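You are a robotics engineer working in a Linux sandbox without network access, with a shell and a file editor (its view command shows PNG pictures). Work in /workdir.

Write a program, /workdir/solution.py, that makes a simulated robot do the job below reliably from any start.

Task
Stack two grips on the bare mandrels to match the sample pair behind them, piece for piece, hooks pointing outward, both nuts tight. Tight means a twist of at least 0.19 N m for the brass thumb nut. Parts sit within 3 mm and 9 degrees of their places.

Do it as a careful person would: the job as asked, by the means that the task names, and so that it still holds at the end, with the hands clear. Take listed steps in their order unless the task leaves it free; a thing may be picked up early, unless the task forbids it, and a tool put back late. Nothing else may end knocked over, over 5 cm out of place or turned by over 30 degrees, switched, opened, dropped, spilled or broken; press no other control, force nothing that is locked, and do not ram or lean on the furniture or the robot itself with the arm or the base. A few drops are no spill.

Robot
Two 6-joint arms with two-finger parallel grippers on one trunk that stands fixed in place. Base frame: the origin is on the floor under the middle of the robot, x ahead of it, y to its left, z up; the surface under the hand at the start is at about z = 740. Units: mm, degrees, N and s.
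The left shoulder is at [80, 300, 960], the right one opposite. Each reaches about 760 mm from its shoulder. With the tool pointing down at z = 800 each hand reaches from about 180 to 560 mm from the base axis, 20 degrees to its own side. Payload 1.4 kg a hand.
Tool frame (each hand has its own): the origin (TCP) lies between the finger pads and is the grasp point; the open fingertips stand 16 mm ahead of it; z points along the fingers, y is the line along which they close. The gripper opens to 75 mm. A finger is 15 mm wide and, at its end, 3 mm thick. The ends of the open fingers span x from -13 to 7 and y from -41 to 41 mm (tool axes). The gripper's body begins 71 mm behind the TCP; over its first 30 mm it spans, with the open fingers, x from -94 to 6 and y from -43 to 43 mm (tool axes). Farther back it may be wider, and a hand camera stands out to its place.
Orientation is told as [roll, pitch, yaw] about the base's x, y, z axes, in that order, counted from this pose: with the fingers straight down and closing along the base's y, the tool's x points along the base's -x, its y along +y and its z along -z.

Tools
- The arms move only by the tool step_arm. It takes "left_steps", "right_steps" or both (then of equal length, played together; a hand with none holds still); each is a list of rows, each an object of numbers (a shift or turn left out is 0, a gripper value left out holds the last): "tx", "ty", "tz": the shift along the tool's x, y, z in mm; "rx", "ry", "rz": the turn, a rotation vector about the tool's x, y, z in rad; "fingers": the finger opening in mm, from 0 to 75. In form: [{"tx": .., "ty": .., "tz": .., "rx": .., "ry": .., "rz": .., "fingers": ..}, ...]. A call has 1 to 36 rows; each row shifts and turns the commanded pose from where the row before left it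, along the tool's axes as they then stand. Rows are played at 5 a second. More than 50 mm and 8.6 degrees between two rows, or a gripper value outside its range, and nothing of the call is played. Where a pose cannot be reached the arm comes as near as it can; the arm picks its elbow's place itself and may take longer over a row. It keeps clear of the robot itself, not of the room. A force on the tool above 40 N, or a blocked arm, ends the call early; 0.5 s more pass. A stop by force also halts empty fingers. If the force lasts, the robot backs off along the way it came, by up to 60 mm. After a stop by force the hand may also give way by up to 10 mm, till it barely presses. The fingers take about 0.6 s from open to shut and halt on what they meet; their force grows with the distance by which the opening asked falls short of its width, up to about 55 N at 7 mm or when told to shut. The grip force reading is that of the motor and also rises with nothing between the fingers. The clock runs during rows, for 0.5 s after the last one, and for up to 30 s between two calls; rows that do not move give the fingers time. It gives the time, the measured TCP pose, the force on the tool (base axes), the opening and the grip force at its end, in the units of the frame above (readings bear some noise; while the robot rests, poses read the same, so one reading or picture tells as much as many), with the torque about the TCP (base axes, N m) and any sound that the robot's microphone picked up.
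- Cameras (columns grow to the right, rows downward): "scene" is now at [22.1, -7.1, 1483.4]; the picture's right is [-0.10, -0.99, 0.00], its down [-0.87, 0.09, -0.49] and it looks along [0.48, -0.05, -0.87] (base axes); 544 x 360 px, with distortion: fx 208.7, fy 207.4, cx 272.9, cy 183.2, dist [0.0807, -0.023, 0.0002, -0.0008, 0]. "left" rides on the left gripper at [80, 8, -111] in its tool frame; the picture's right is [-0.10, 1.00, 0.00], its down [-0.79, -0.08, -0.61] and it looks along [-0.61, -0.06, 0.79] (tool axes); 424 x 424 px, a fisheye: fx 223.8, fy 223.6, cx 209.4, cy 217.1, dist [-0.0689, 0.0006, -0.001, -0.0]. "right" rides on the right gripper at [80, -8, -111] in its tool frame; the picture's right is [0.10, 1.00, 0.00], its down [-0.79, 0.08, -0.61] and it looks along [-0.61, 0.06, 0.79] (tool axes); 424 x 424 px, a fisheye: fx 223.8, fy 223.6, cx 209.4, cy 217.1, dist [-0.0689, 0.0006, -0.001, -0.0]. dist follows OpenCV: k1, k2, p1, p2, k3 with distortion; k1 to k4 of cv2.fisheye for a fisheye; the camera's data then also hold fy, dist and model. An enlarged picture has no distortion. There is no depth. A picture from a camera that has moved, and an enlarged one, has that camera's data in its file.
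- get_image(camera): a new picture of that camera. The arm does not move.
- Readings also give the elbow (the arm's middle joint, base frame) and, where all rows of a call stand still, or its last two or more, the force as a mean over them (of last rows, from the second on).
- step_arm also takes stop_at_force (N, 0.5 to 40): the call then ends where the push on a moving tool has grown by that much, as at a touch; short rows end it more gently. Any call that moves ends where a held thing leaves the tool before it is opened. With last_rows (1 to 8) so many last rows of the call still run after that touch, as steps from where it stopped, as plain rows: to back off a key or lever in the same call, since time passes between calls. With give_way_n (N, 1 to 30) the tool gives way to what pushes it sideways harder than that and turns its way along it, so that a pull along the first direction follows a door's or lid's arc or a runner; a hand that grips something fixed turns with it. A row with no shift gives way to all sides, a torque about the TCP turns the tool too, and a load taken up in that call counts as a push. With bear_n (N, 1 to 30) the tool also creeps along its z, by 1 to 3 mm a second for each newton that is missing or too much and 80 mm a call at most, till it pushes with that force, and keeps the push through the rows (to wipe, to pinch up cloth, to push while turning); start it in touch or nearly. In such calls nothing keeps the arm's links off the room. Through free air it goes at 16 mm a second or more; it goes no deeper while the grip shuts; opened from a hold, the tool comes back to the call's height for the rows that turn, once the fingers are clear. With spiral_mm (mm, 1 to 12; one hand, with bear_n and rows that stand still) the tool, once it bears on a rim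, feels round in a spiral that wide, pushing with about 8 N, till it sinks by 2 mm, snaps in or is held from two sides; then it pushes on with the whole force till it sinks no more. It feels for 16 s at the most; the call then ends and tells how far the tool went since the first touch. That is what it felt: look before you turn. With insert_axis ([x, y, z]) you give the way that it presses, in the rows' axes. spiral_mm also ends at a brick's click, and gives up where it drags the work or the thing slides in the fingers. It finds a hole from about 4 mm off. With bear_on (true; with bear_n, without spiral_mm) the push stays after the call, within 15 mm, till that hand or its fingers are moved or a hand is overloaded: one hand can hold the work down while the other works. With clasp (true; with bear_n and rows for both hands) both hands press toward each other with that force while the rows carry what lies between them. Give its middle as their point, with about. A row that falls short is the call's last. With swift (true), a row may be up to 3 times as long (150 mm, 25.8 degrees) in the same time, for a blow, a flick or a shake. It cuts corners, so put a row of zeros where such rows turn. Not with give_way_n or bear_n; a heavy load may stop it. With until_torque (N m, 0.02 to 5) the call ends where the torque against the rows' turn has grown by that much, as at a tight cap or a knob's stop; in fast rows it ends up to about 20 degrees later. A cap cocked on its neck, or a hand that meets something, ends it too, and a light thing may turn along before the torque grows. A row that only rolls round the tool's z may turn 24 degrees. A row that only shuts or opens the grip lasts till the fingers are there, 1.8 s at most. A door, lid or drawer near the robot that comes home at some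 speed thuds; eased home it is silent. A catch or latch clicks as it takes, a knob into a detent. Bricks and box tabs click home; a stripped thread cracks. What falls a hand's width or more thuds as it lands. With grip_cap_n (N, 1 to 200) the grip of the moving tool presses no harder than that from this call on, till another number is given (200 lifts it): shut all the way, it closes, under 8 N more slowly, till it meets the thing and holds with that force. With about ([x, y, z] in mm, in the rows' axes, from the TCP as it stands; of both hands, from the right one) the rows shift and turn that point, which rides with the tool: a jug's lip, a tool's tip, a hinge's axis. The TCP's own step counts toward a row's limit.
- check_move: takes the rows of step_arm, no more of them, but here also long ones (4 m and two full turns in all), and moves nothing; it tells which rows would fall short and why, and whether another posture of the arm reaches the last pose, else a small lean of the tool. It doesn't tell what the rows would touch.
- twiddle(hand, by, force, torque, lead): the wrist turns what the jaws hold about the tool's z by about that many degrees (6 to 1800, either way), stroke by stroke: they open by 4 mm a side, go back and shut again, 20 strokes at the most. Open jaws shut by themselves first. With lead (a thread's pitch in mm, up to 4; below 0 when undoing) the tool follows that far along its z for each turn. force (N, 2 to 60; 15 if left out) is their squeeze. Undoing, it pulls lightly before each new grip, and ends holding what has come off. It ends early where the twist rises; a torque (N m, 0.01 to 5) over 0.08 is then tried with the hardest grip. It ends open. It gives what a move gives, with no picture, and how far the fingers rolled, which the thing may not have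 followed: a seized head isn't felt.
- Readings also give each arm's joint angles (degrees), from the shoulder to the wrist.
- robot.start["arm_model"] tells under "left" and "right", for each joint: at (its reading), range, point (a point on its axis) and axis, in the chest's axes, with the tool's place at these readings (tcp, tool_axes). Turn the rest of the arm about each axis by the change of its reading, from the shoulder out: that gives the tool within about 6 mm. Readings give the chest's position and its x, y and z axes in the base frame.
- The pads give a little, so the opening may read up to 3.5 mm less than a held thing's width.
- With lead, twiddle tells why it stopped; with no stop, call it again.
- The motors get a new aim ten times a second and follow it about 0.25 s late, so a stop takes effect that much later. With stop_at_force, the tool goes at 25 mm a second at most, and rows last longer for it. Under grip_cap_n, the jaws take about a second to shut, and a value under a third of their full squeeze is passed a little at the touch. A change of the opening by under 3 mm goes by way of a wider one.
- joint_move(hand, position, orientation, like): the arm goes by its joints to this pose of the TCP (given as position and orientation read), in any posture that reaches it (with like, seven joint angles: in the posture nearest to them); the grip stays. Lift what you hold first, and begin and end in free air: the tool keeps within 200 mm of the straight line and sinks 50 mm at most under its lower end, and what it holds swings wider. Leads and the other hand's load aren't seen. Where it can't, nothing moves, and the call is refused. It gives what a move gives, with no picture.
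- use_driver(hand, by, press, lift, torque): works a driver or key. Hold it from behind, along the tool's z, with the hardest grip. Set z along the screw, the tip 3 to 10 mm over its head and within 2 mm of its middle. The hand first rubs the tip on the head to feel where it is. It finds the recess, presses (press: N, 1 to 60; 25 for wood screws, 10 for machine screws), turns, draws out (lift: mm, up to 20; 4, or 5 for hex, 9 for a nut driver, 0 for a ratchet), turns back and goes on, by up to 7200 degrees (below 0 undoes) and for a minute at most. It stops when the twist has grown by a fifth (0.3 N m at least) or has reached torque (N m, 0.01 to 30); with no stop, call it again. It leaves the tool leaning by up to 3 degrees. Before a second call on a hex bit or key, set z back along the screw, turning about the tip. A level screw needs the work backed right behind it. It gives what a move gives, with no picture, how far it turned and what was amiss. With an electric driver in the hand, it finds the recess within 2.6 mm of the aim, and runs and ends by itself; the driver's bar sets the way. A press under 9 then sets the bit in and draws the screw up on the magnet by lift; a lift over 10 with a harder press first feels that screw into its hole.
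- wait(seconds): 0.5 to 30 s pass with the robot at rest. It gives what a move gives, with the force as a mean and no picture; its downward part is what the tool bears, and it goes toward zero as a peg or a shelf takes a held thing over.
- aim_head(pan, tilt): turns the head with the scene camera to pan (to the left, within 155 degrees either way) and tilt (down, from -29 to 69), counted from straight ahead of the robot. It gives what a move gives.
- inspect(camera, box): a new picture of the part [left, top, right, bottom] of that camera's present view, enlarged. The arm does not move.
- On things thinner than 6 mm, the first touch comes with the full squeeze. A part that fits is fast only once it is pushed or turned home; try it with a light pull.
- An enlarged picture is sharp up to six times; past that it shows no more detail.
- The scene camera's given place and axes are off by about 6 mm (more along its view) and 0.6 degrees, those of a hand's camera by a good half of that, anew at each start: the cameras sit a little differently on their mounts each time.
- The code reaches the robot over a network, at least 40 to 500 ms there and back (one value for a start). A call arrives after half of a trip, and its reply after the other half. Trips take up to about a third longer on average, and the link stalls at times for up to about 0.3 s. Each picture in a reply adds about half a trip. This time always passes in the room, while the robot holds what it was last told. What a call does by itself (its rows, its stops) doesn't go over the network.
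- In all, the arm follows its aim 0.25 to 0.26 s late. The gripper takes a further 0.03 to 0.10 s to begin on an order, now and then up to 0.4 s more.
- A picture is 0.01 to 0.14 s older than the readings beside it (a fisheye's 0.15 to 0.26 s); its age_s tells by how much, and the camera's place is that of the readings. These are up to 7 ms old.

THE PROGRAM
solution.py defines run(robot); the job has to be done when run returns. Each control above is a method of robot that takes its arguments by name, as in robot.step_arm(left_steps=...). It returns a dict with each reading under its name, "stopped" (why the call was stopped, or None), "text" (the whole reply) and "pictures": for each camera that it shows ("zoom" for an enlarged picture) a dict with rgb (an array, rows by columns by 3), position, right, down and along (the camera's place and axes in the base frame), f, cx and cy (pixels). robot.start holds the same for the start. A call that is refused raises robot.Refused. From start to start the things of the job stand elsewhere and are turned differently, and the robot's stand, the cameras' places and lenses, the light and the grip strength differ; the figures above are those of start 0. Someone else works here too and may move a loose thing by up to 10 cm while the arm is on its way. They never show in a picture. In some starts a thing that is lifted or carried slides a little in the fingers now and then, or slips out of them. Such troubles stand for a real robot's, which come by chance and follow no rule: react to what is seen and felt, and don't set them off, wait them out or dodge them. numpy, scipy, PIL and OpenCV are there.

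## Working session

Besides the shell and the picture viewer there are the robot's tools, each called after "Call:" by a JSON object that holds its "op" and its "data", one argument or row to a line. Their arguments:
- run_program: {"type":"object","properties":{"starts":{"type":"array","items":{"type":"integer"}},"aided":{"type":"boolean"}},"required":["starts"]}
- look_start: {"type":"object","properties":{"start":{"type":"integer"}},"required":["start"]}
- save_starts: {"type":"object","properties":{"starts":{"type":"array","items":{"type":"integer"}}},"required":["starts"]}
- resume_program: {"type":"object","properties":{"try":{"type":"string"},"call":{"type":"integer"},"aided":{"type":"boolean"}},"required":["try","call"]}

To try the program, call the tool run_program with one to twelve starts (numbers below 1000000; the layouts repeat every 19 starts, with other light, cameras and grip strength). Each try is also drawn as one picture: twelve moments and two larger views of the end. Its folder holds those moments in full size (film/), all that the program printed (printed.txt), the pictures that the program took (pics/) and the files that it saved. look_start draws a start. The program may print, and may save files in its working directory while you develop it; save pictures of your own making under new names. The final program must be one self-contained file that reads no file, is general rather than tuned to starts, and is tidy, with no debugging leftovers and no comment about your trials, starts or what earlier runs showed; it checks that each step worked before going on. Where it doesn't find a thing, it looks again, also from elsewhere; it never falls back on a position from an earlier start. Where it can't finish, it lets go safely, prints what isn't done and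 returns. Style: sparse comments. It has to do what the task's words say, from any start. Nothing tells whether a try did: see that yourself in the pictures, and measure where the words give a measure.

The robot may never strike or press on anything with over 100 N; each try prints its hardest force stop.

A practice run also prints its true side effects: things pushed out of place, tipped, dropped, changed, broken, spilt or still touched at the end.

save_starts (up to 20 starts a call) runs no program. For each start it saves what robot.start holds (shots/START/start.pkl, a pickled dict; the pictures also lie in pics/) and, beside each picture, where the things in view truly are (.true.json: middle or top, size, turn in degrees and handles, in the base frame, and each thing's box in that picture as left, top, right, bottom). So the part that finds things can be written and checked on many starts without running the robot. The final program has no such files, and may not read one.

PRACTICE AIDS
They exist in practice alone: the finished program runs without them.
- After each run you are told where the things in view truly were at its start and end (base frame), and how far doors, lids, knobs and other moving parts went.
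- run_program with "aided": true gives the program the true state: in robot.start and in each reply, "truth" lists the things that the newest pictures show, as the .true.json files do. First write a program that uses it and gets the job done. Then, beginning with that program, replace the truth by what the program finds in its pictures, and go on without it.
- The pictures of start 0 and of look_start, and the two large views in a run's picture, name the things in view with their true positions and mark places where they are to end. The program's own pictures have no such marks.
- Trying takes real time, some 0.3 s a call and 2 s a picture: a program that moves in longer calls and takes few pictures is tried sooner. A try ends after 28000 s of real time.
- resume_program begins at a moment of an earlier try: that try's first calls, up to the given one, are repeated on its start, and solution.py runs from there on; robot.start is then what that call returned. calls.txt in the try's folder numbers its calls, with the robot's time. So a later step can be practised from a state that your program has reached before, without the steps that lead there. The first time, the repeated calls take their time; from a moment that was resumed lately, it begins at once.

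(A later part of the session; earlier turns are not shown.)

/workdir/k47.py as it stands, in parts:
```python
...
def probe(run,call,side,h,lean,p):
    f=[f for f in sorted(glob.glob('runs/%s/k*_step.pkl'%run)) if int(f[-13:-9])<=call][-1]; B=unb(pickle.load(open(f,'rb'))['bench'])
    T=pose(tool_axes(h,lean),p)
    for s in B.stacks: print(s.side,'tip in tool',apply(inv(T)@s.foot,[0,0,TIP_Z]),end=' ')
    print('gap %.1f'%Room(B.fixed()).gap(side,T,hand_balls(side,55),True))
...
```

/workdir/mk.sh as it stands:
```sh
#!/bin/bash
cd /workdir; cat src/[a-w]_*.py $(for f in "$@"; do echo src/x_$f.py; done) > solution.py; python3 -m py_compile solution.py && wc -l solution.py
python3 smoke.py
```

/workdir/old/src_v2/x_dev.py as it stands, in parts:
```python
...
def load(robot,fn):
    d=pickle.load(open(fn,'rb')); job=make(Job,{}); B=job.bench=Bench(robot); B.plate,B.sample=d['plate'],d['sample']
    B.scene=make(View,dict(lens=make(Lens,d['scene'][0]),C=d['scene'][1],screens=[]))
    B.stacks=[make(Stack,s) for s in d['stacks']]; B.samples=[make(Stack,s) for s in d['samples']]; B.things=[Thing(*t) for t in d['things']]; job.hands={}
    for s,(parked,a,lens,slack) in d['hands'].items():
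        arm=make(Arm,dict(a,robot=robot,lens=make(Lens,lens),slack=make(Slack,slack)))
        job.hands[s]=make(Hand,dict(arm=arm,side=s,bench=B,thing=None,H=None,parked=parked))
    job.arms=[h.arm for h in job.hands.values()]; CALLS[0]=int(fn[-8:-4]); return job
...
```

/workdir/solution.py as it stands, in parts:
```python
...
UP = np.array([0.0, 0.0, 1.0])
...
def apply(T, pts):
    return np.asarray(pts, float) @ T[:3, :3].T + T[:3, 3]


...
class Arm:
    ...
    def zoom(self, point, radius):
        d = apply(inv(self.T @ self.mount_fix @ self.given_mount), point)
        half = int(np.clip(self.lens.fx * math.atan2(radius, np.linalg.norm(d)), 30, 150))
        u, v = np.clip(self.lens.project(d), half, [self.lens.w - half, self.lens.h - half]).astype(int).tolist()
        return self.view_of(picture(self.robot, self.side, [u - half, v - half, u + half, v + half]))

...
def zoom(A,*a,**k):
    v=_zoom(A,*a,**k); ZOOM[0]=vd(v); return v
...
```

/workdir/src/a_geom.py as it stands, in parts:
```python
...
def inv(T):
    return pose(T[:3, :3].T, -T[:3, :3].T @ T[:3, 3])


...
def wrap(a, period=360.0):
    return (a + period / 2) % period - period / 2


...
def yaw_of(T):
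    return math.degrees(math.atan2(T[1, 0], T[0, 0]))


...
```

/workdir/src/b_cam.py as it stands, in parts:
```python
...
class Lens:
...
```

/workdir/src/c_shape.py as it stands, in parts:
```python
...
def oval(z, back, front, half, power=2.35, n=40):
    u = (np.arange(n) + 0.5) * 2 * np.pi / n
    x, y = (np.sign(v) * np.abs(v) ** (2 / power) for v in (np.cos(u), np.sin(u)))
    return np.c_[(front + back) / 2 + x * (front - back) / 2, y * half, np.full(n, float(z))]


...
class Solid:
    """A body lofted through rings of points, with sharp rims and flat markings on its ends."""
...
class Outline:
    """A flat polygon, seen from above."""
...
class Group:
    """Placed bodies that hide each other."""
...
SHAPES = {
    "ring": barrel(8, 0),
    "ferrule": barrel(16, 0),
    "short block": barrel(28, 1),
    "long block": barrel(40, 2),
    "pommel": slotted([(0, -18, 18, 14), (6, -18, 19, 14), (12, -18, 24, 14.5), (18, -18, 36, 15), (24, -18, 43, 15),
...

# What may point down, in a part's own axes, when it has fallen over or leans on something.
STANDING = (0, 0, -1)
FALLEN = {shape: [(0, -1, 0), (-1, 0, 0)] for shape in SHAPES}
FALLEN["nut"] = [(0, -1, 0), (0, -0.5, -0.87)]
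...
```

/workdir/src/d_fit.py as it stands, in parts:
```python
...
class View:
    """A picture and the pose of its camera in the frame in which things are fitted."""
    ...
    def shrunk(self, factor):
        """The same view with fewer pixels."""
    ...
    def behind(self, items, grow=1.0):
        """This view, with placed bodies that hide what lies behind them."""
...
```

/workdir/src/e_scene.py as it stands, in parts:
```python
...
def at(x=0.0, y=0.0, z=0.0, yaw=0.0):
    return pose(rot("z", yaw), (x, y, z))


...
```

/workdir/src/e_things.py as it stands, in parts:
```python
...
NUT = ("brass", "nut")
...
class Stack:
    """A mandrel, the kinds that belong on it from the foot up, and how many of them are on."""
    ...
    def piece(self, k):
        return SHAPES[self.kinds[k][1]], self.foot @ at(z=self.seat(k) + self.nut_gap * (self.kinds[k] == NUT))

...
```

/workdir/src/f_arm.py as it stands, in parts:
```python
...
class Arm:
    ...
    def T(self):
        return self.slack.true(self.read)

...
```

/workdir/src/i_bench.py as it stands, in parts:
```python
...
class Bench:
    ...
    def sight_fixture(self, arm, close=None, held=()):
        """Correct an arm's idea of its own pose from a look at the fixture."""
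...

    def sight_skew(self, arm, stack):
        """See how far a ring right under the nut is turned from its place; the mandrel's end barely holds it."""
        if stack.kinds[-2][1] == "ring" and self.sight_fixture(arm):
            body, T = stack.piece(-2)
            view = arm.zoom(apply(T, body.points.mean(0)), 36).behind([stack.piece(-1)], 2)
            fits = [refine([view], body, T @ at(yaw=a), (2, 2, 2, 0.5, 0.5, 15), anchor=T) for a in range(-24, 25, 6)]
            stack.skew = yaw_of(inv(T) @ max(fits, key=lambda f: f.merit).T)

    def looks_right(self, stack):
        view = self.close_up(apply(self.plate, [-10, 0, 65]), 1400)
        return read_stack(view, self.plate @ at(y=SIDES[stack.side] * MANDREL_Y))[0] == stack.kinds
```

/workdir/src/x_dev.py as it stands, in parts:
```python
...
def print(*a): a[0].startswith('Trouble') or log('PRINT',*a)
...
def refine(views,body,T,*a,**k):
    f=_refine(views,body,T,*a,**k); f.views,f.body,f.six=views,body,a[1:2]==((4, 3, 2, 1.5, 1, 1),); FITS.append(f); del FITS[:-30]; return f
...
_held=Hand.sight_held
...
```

View /tmp/skew.png

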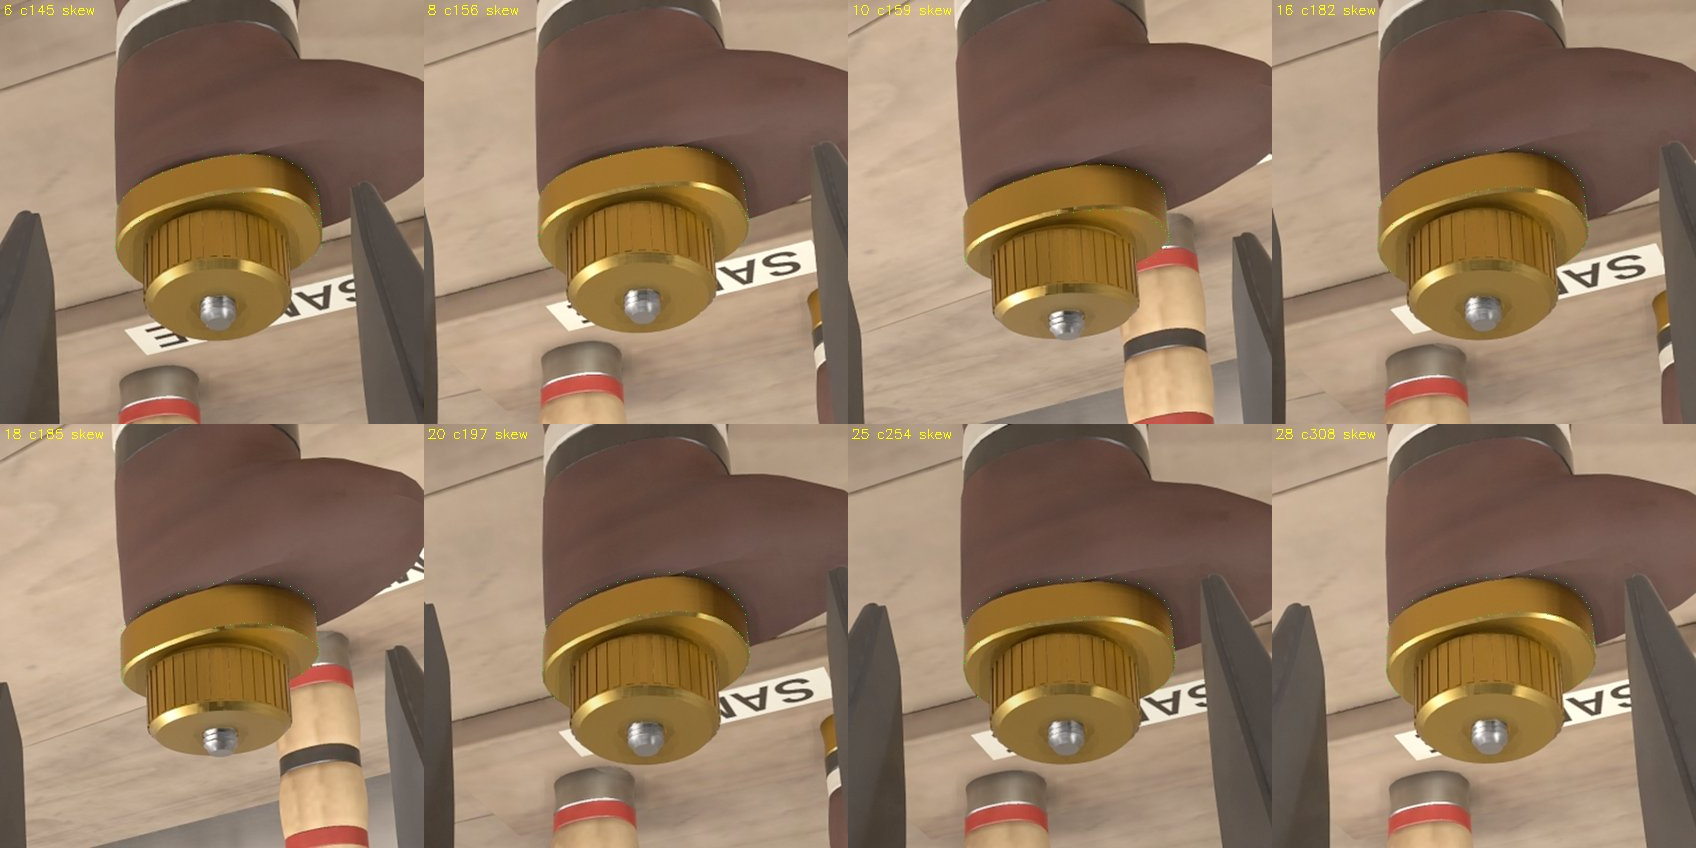

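```bash
cd /workdir; export OMP_NUM_THREADS=1; cat > k60.py <<'E'
from dev import *
def unv(d):
    v=View.__new__(View); v.lens=Lens.__new__(Lens); v.lens.__dict__.update(d['lens']); v.C=d['C']; v.screens=d['screens']
    v.rgb=cv2.imdecode(d['png'],1).astype(np.float32); v.smooth=cv2.GaussianBlur(v.rgb,(0,0),.8); v.maps={}; v.shade=0; return v
K=[pickle.load(open(f,'rb')) for f in sorted(glob.glob('runs/054_start111/k*_skew.pkl'))]
for fac in (1,.7,.5,.4,.3,.22):
    errs=[];marg=[]
    for k in K:
        s=Stack.__new__(Stack); s.__dict__.update(k['stack']); body,T=s.piece(-2)
        v=unv(k['view']).behind([s.piece(-1)],2).shrunk(fac)
        fits=[refine([v],body,T@at(yaw=a),(2,2,2,.5,.5,15),anchor=T) for a in range(-24,25,6)]
        tr=wrap([t['yaw'] for t in k['truth'] if t['name']=='brass end ring'][0]-90,180)
        ys=[(f.merit,yaw_of(inv(T)@f.T)-tr) for f in fits]
        errs.append(max(ys)[1]); marg.append(max([m for m,y in ys if abs(y)>3.5]+[0])/max(ys)[0])
    print(fac,np.array(errs).round(1),np.array(marg).round(2))
E
python3 k60.py; ls runs/050_start111/pics | tail -8; cat runs/050_start111/pics/$(ls runs/050_start111/pics | grep json | tail -4 | head -1)
```

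```text
1 [-0.1  0.2  0.5 -0.7 -0.2 -1.4 -0.4 -1.6 -1.  -0.7 -0.7] [0.72 0.71 0.24 0.66 0.63 0.96 0.6  0.85 0.73 0.89 0.96]
0.7 [-0.   0.3  1.7 -1.1  8.9 -1.1 -0.2 -1.8  0.3 -0.7 -0.3] [0.8  0.75 0.69 0.83 1.   0.82 0.51 0.88 0.65 0.8  0.83]
0.5 [-0.3  0.3  9.1 -0.8  9.8 -1.7  0.5 -2.3  1.2  8.1 -0.2] [0.   0.   1.   0.96 1.   0.   0.   0.   0.66 1.   0.7 ]
0.4 [-0.8  0.4  8.8  6.8 10.5 -1.1  2.  -2.5  1.8  9.6 -0.6] [0.   0.   1.   1.   1.   0.   0.   0.   0.64 1.   0.  ]
0.3 [-1.9  0.8  4.5  5.9 10.2 -2.5  2.7 -3.6 -9.6 10.8 -0.7] [0. 0. 1. 1. 1. 0. 0. 1. 1. 1. 0.]
0.22 [ -1.9   2.    5.3   7.9  10.2  -1.4   1.1  -4.8 -10.4  11.6   0.8] [0. 0. 1. 1. 1. 0. 0. 1. 1. 1. 0.]
812_zoom.json
812_zoom.png
814_left.json
814_left.png
928_zoom.json
928_zoom.png
929_zoom.json
929_zoom.png
{"position": [438.2, 264.3, 1012.0], "right": [0.8908, 0.4541, 0.0177], "down": [0.2068, -0.4397, 0.874], "along": [0.4048, -0.7749, -0.4856], "f": 691.9, "cx": 217.2, "cy": 433.3, "age_s": 0.157}
```

```bash
cd /workdir; export OMP_NUM_THREADS=1; cat > k61.py <<'E'
from dev import *
from multiprocessing import Pool
def unv(d):
    v=View.__new__(View); v.lens=Lens.__new__(Lens); v.lens.__dict__.update(d['lens']); v.C=d['C']; v.screens=d['screens']
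    v.rgb=cv2.imdecode(d['png'],1).astype(np.float32); v.smooth=cv2.GaussianBlur(v.rgb,(0,0),.8); v.maps={}; v.shade=0; return v
def mk(d): s=Stack.__new__(Stack); s.__dict__.update(d); return s
D=[]
for f in sorted(glob.glob('runs/054_start111/k*_skew.pkl')):
    k=pickle.load(open(f,'rb')); s=mk(k['stack'])
    D.append((unv(k['view']).behind([s.piece(-1)],2),s.piece(-2)[1],wrap([t['yaw'] for t in k['truth'] if t['name']=='brass end ring'][0]-90,180)))
for d in sorted(glob.glob('runs/050_start*')):
    st=pickle.load(open(sorted(glob.glob(d+'/k*_step.pkl'))[-1],'rb'))['bench']; s=mk([s for s in st['stacks'] if len(s['kinds'])==9][0])
    for f in sorted(glob.glob(d+'/k*_held.pkl'))[::-1]:
        k=pickle.load(open(f,'rb'))
        p=(k['T']@k['H'])[:3,3]
        if k['kind']==NUT and np.linalg.norm(p[:2]-s.foot[:2,3])<6 and p[2]<916:
            D.append((unv(k['view']).behind([(SHAPES['nut'],k['T']@k['H'])],2).behind([s.piece(-1)],2),s.piece(-2)[1],0)); break
def cham(c,mark):
    lv=[(0,-18+c,18-c,14-c),(c,-18,18,14),(8-c,-18,18,14)]
    return Solid([oval(*l) for l in lv],[oval(8,-18+c,18-c,14-c,n=24)]*mark,gap=2.0)
class Two:
    def __init__(s,c): s.a=cham(c,0); s.b=Outline(oval(8,-18+c,18-c,14-c),2.0)
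    def edges(s,eye): return tuple(np.concatenate(x) for x in zip(s.a.edges(eye),s.b.edges(eye)))
B={'plain':SHAPES['ring'],'two.6':Two(.6),'two.8':Two(.8),'two1':Two(1.0),'low.8':cham(.8,0)}
A=np.arange(-24,25,2)
def prof(a):
    n,i=a; v,T,tr=D[i]
    return [refine([v],B[n],T@at(yaw=a),(2,2,2,.5,.5,.1)).merit for a in A]
def free(a):
    n,i=a; v,T,tr=D[i]
    return [(f.merit,yaw_of(inv(T)@f.T)-tr) for f in (refine([v],B[n],T@at(yaw=a),(2,2,2,.5,.5,15),anchor=T) for a in range(-24,25,4))]
with Pool(8) as P:
  for n in B:
    R=np.array(P.map(prof,[(n,i) for i in range(len(D))])); tr=np.array([d[2] for d in D])
    print(n,'prof',(A[R.argmax(1)]-tr).astype(int),np.array([r[abs(A-t)>4.5].max()/r[abs(A-t)<=4.5].max() for r,t in zip(R,tr)]).round(1))
    F=P.map(free,[(n,i) for i in range(len(D))])
    print(n,'free',np.array([max(f)[1] for f in F]).round().astype(int),np.array([max([m for m,y in f if abs(y)>4.5]+[0])/max([m for m,y in f if abs(y)<=4.5]+[.1]) for f in F]).round(1))
E
time python3 k61.py
```

```text
plain prof [ 0  1  3 -1 -1 -2  2 -1  3  0 -1  0 -2 -2  4 -2 -2  0  2  0  0  0  0] [0.7 0.7 0.8 0.6 0.7 0.9 0.6 0.8 0.8 0.9 0.9 0.8 0.7 0.7 0.9 0.9 0.6 0.7 0.9 0.8 0.7 0.7 0.8]
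plain free [ 0  0  1 -1  0 -1  0 -2 -1 -1 -1 -1 -1 -2  0 -2 -1 -1  2 -2  1  0  0] [0.7 0.7 0.2 0.7 0.7 0.9 0.6 0.9 0.4 0.9 1.  0.3 0.  0.  0.6 0.  0.6 0.  0.6 0.7 0.  0.  0. ]
two.6 prof [ 0 -1  1 -1 -1  0 -2 -1 -1  0 -1 -4  0 -2  0 -2  0  0  0 -2  0  0 -2] [0.5 0.7 0.8 0.8 0.8 0.6 0.7 0.7 0.8 0.7 0.7 0.7 0.8 0.8 0.9 0.8 0.8 0.8 0.8 0.9 0.8 0.8 0.7]
two.6 free [ 0  0 -1 -1 -1 -1 -1 -1 -2 -1 -1  0 -1 -1  0 -2  0 -1 -1  0 -1  0 -1] [0.1 0.3 0.1 0.4 0.1 0.5 0.  0.5 0.  0.1 0.5 0.  0.  0.  0.  0.  0.  0.  0.  0.6 0.  0.  0. ]
two.8 prof [ 0 -3  3 -1 -1 -2  2 -3  1 -6 -3  0 -2  2  0 -2  0 -2 -2 -2 -2 -2 -2] [0.7 0.8 0.9 1.  0.7 0.7 0.8 0.9 0.5 1.  0.8 0.4 0.8 0.9 0.8 0.8 0.8 0.9 0.7 0.9 0.7 0.7 0.8]
two.8 free [-1 -1  2 -1 -1 -2  0 -2  0 -2 -2  1 -1 -1  0 -2 -1 -1 -2 -2 -1 -1 -1] [0.5 0.3 0.  0.3 0.  0.3 0.  0.3 0.3 0.2 0.4 0.2 0.  0.  0.  0.  0.  0.  0.  0.  0.  0.  0. ]
two1 prof [-2 -3 -5 -1 -9 -2 -6 -1 -7 -6 -1  2 -2 -2  4 -2  2  0 -2 -2  2  0 -2] [0.5 0.6 1.2 0.9 2.4 0.6 1.2 1.  1.4 1.  0.8 0.1 0.7 0.7 1.  0.7 0.8 0.6 0.6 0.9 0.8 0.9 0.8]
two1 free [-1 -1 -2 -1 -3 -2 -3 -3 -4 -1 -2 -1 -1 -1  4 -2  2  3 -3 -4  0 -1 -1] [0.5 0.7 0.7 0.8 0.8 0.5 0.6 0.3 0.1 0.1 0.6 0.  0.  0.  0.  0.6 0.  0.  0.  0.  0.4 0.  0. ]
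low.8 prof [-2 -3  3 -1  1  0  2 -1  1 -4 -1  0 -2  0 -2 -4 -2 -4  2 -2  0 -2 -2] [0.8 1.  0.8 1.  0.7 0.8 0.6 0.8 0.6 1.  0.9 0.4 0.9 1.  1.  0.9 0.9 0.5 0.9 0.9 0.7 0.7 0.7]
low.8 free [-1 -4  2 -1  1 -5  0 -2 -1 -5 -1 -1 -2 -4  0 -2 -1 -1 -2 -2 -1 -1 -1] [0.6 0.6 0.  1.  0.  1.1 0.  0.8 0.  1.1 0.9 0.4 0.  0.  0.  0.  0.  0.5 0.  0.5 0.  0.  0. ]
real	0m13.777s
user	0m26.095s
sys	0m0.351s
```

```bash
cd /workdir; export OMP_NUM_THREADS=1; python3 - <<'E'
s=open('src/c_shape.py').read()
s=s.replace('''}

# What may point down''','''}
# A ring from close by, where its bevel shows as a second edge.
NEAR_RING = Group([(Solid([oval(0, -17.4, 17.4, 13.4), oval(0.6, -18, 18, 14), oval(7.4, -18, 18, 14)]), np.eye(4)),
                   (Outline(oval(8, -17.4, 17.4, 13.4), 2.0), np.eye(4))])

# What may point down''')
open('src/c_shape.py','w').write(s)
s=open('src/i_bench.py').read()
a=s.index("    def sight_skew("); b=s.index("    def looks_right(")
s=s[:a]+'''    def sight_skew(self, arm, stack):
        """See how far a ring right under the nut is turned from its place; the mandrel's end barely holds it."""
        if stack.kinds[-2][1] == "ring":
            self.sight_fixture(arm)
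            T = stack.piece(-2)[1]
            views = [arm.zoom(apply(T, 4 * UP), 36).behind([stack.piece(-1)], 2)]
            fit = max((refine(views, NEAR_RING, T @ at(yaw=a), (2, 2, 2, 0.5, 0.5, 15), anchor=T)
                       for a in range(-28, 29, 4)), key=lambda f: f.merit)
            stack.skew = yaw_of(inv(T) @ fit.T) * (fit.score > 0.3)

'''+s[b:]
open('src/i_bench.py','w').write(s)
s=open('k61.py').read()
s=s[:s.index("def cham")]+'''
for v,T,tr in D:
    f=max((refine([v], NEAR_RING, T @ at(yaw=a), (2, 2, 2, 0.5, 0.5, 15), anchor=T) for a in range(-28, 29, 4)), key=lambda f: f.merit)
    print('%.1f/%.2f'%(yaw_of(inv(T)@f.T)-tr,f.score),end='  ')
'''
open('k62.py','w').write(s)
E
python3 k62.py; echo; ./mk.sh run; cp solution.py old/final_v4.py; awk 'length>120' solution.py; python3 -m pyflakes solution.py 2>&1 | head; head -30 solution.py
```

```text
-0.3/0.61  -0.3/0.60  -0.6/0.56  -1.3/0.59  -1.4/0.58  -1.1/0.58  -1.9/0.56  -1.3/0.58  -1.7/0.56  -1.4/0.60  -0.9/0.59  -0.3/0.45  -0.9/0.60  -0.7/0.54  -0.3/0.56  -1.7/0.55  -0.3/0.63  -0.5/0.57  -0.6/0.57  -0.4/0.57  -0.7/0.56  -0.4/0.57  -0.9/0.50  
2341 solution.py
undefined: set()
unknown attrs: set()
smoke ok
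   0    0.0 /tmp/smoke

python3.13: No module named pyflakes
"""Stack two grips on the bare mandrels to match the sample pair, and screw both nuts tight.

Poses are 4 x 4 matrices in the base frame, in mm and degrees; H is a held thing's pose in the tool's frame.
"""
import collections
import copy
import functools
import heapq
import itertools
import math

import cv2
import numpy as np
from scipy import ndimage, optimize, spatial
from scipy.spatial.transform import Rotation

SIDES = {"left": 1.0, "right": -1.0}
UP = np.array([0.0, 0.0, 1.0])
DOWN_TOOL = np.diag([-1.0, 1.0, -1.0])


# ---------------------------------------------------------------- geometry

def rot(axis, deg):
    c, s = math.cos(math.radians(deg)), math.sin(math.radians(deg))
    if axis == "x":
        return np.array([[1, 0, 0], [0, c, -s], [0, s, c]])
    if axis == "y":
        return np.array([[c, 0, s], [0, 1, 0], [-s, 0, c]])
    return np.array([[c, -s, 0], [s, c, 0], [0, 0, 1]])
```

```bash
cd /workdir; cmp solution.py old/final_v4.py && echo same; tail -12 solution.py; grep -n -E "truth|pickle|open\(|imwrite" solution.py; ls runs | tail -3
```

```text
same
                print(f"The {stack.side} grip is stacked and tight, but could not be seen to match the sample.")


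def run(robot):
    job = Job(robot)
    if not any(job.attempt(job.prepare) for _ in range(2)):
        print("Not done: nothing is stacked.")
        return
    job.work()
    if not any(job.attempt(job.withdraw) for _ in range(4)):
        print("Not done: the hands are not clear.")
    job.report()
052_start111
053_start111
054_start111
```

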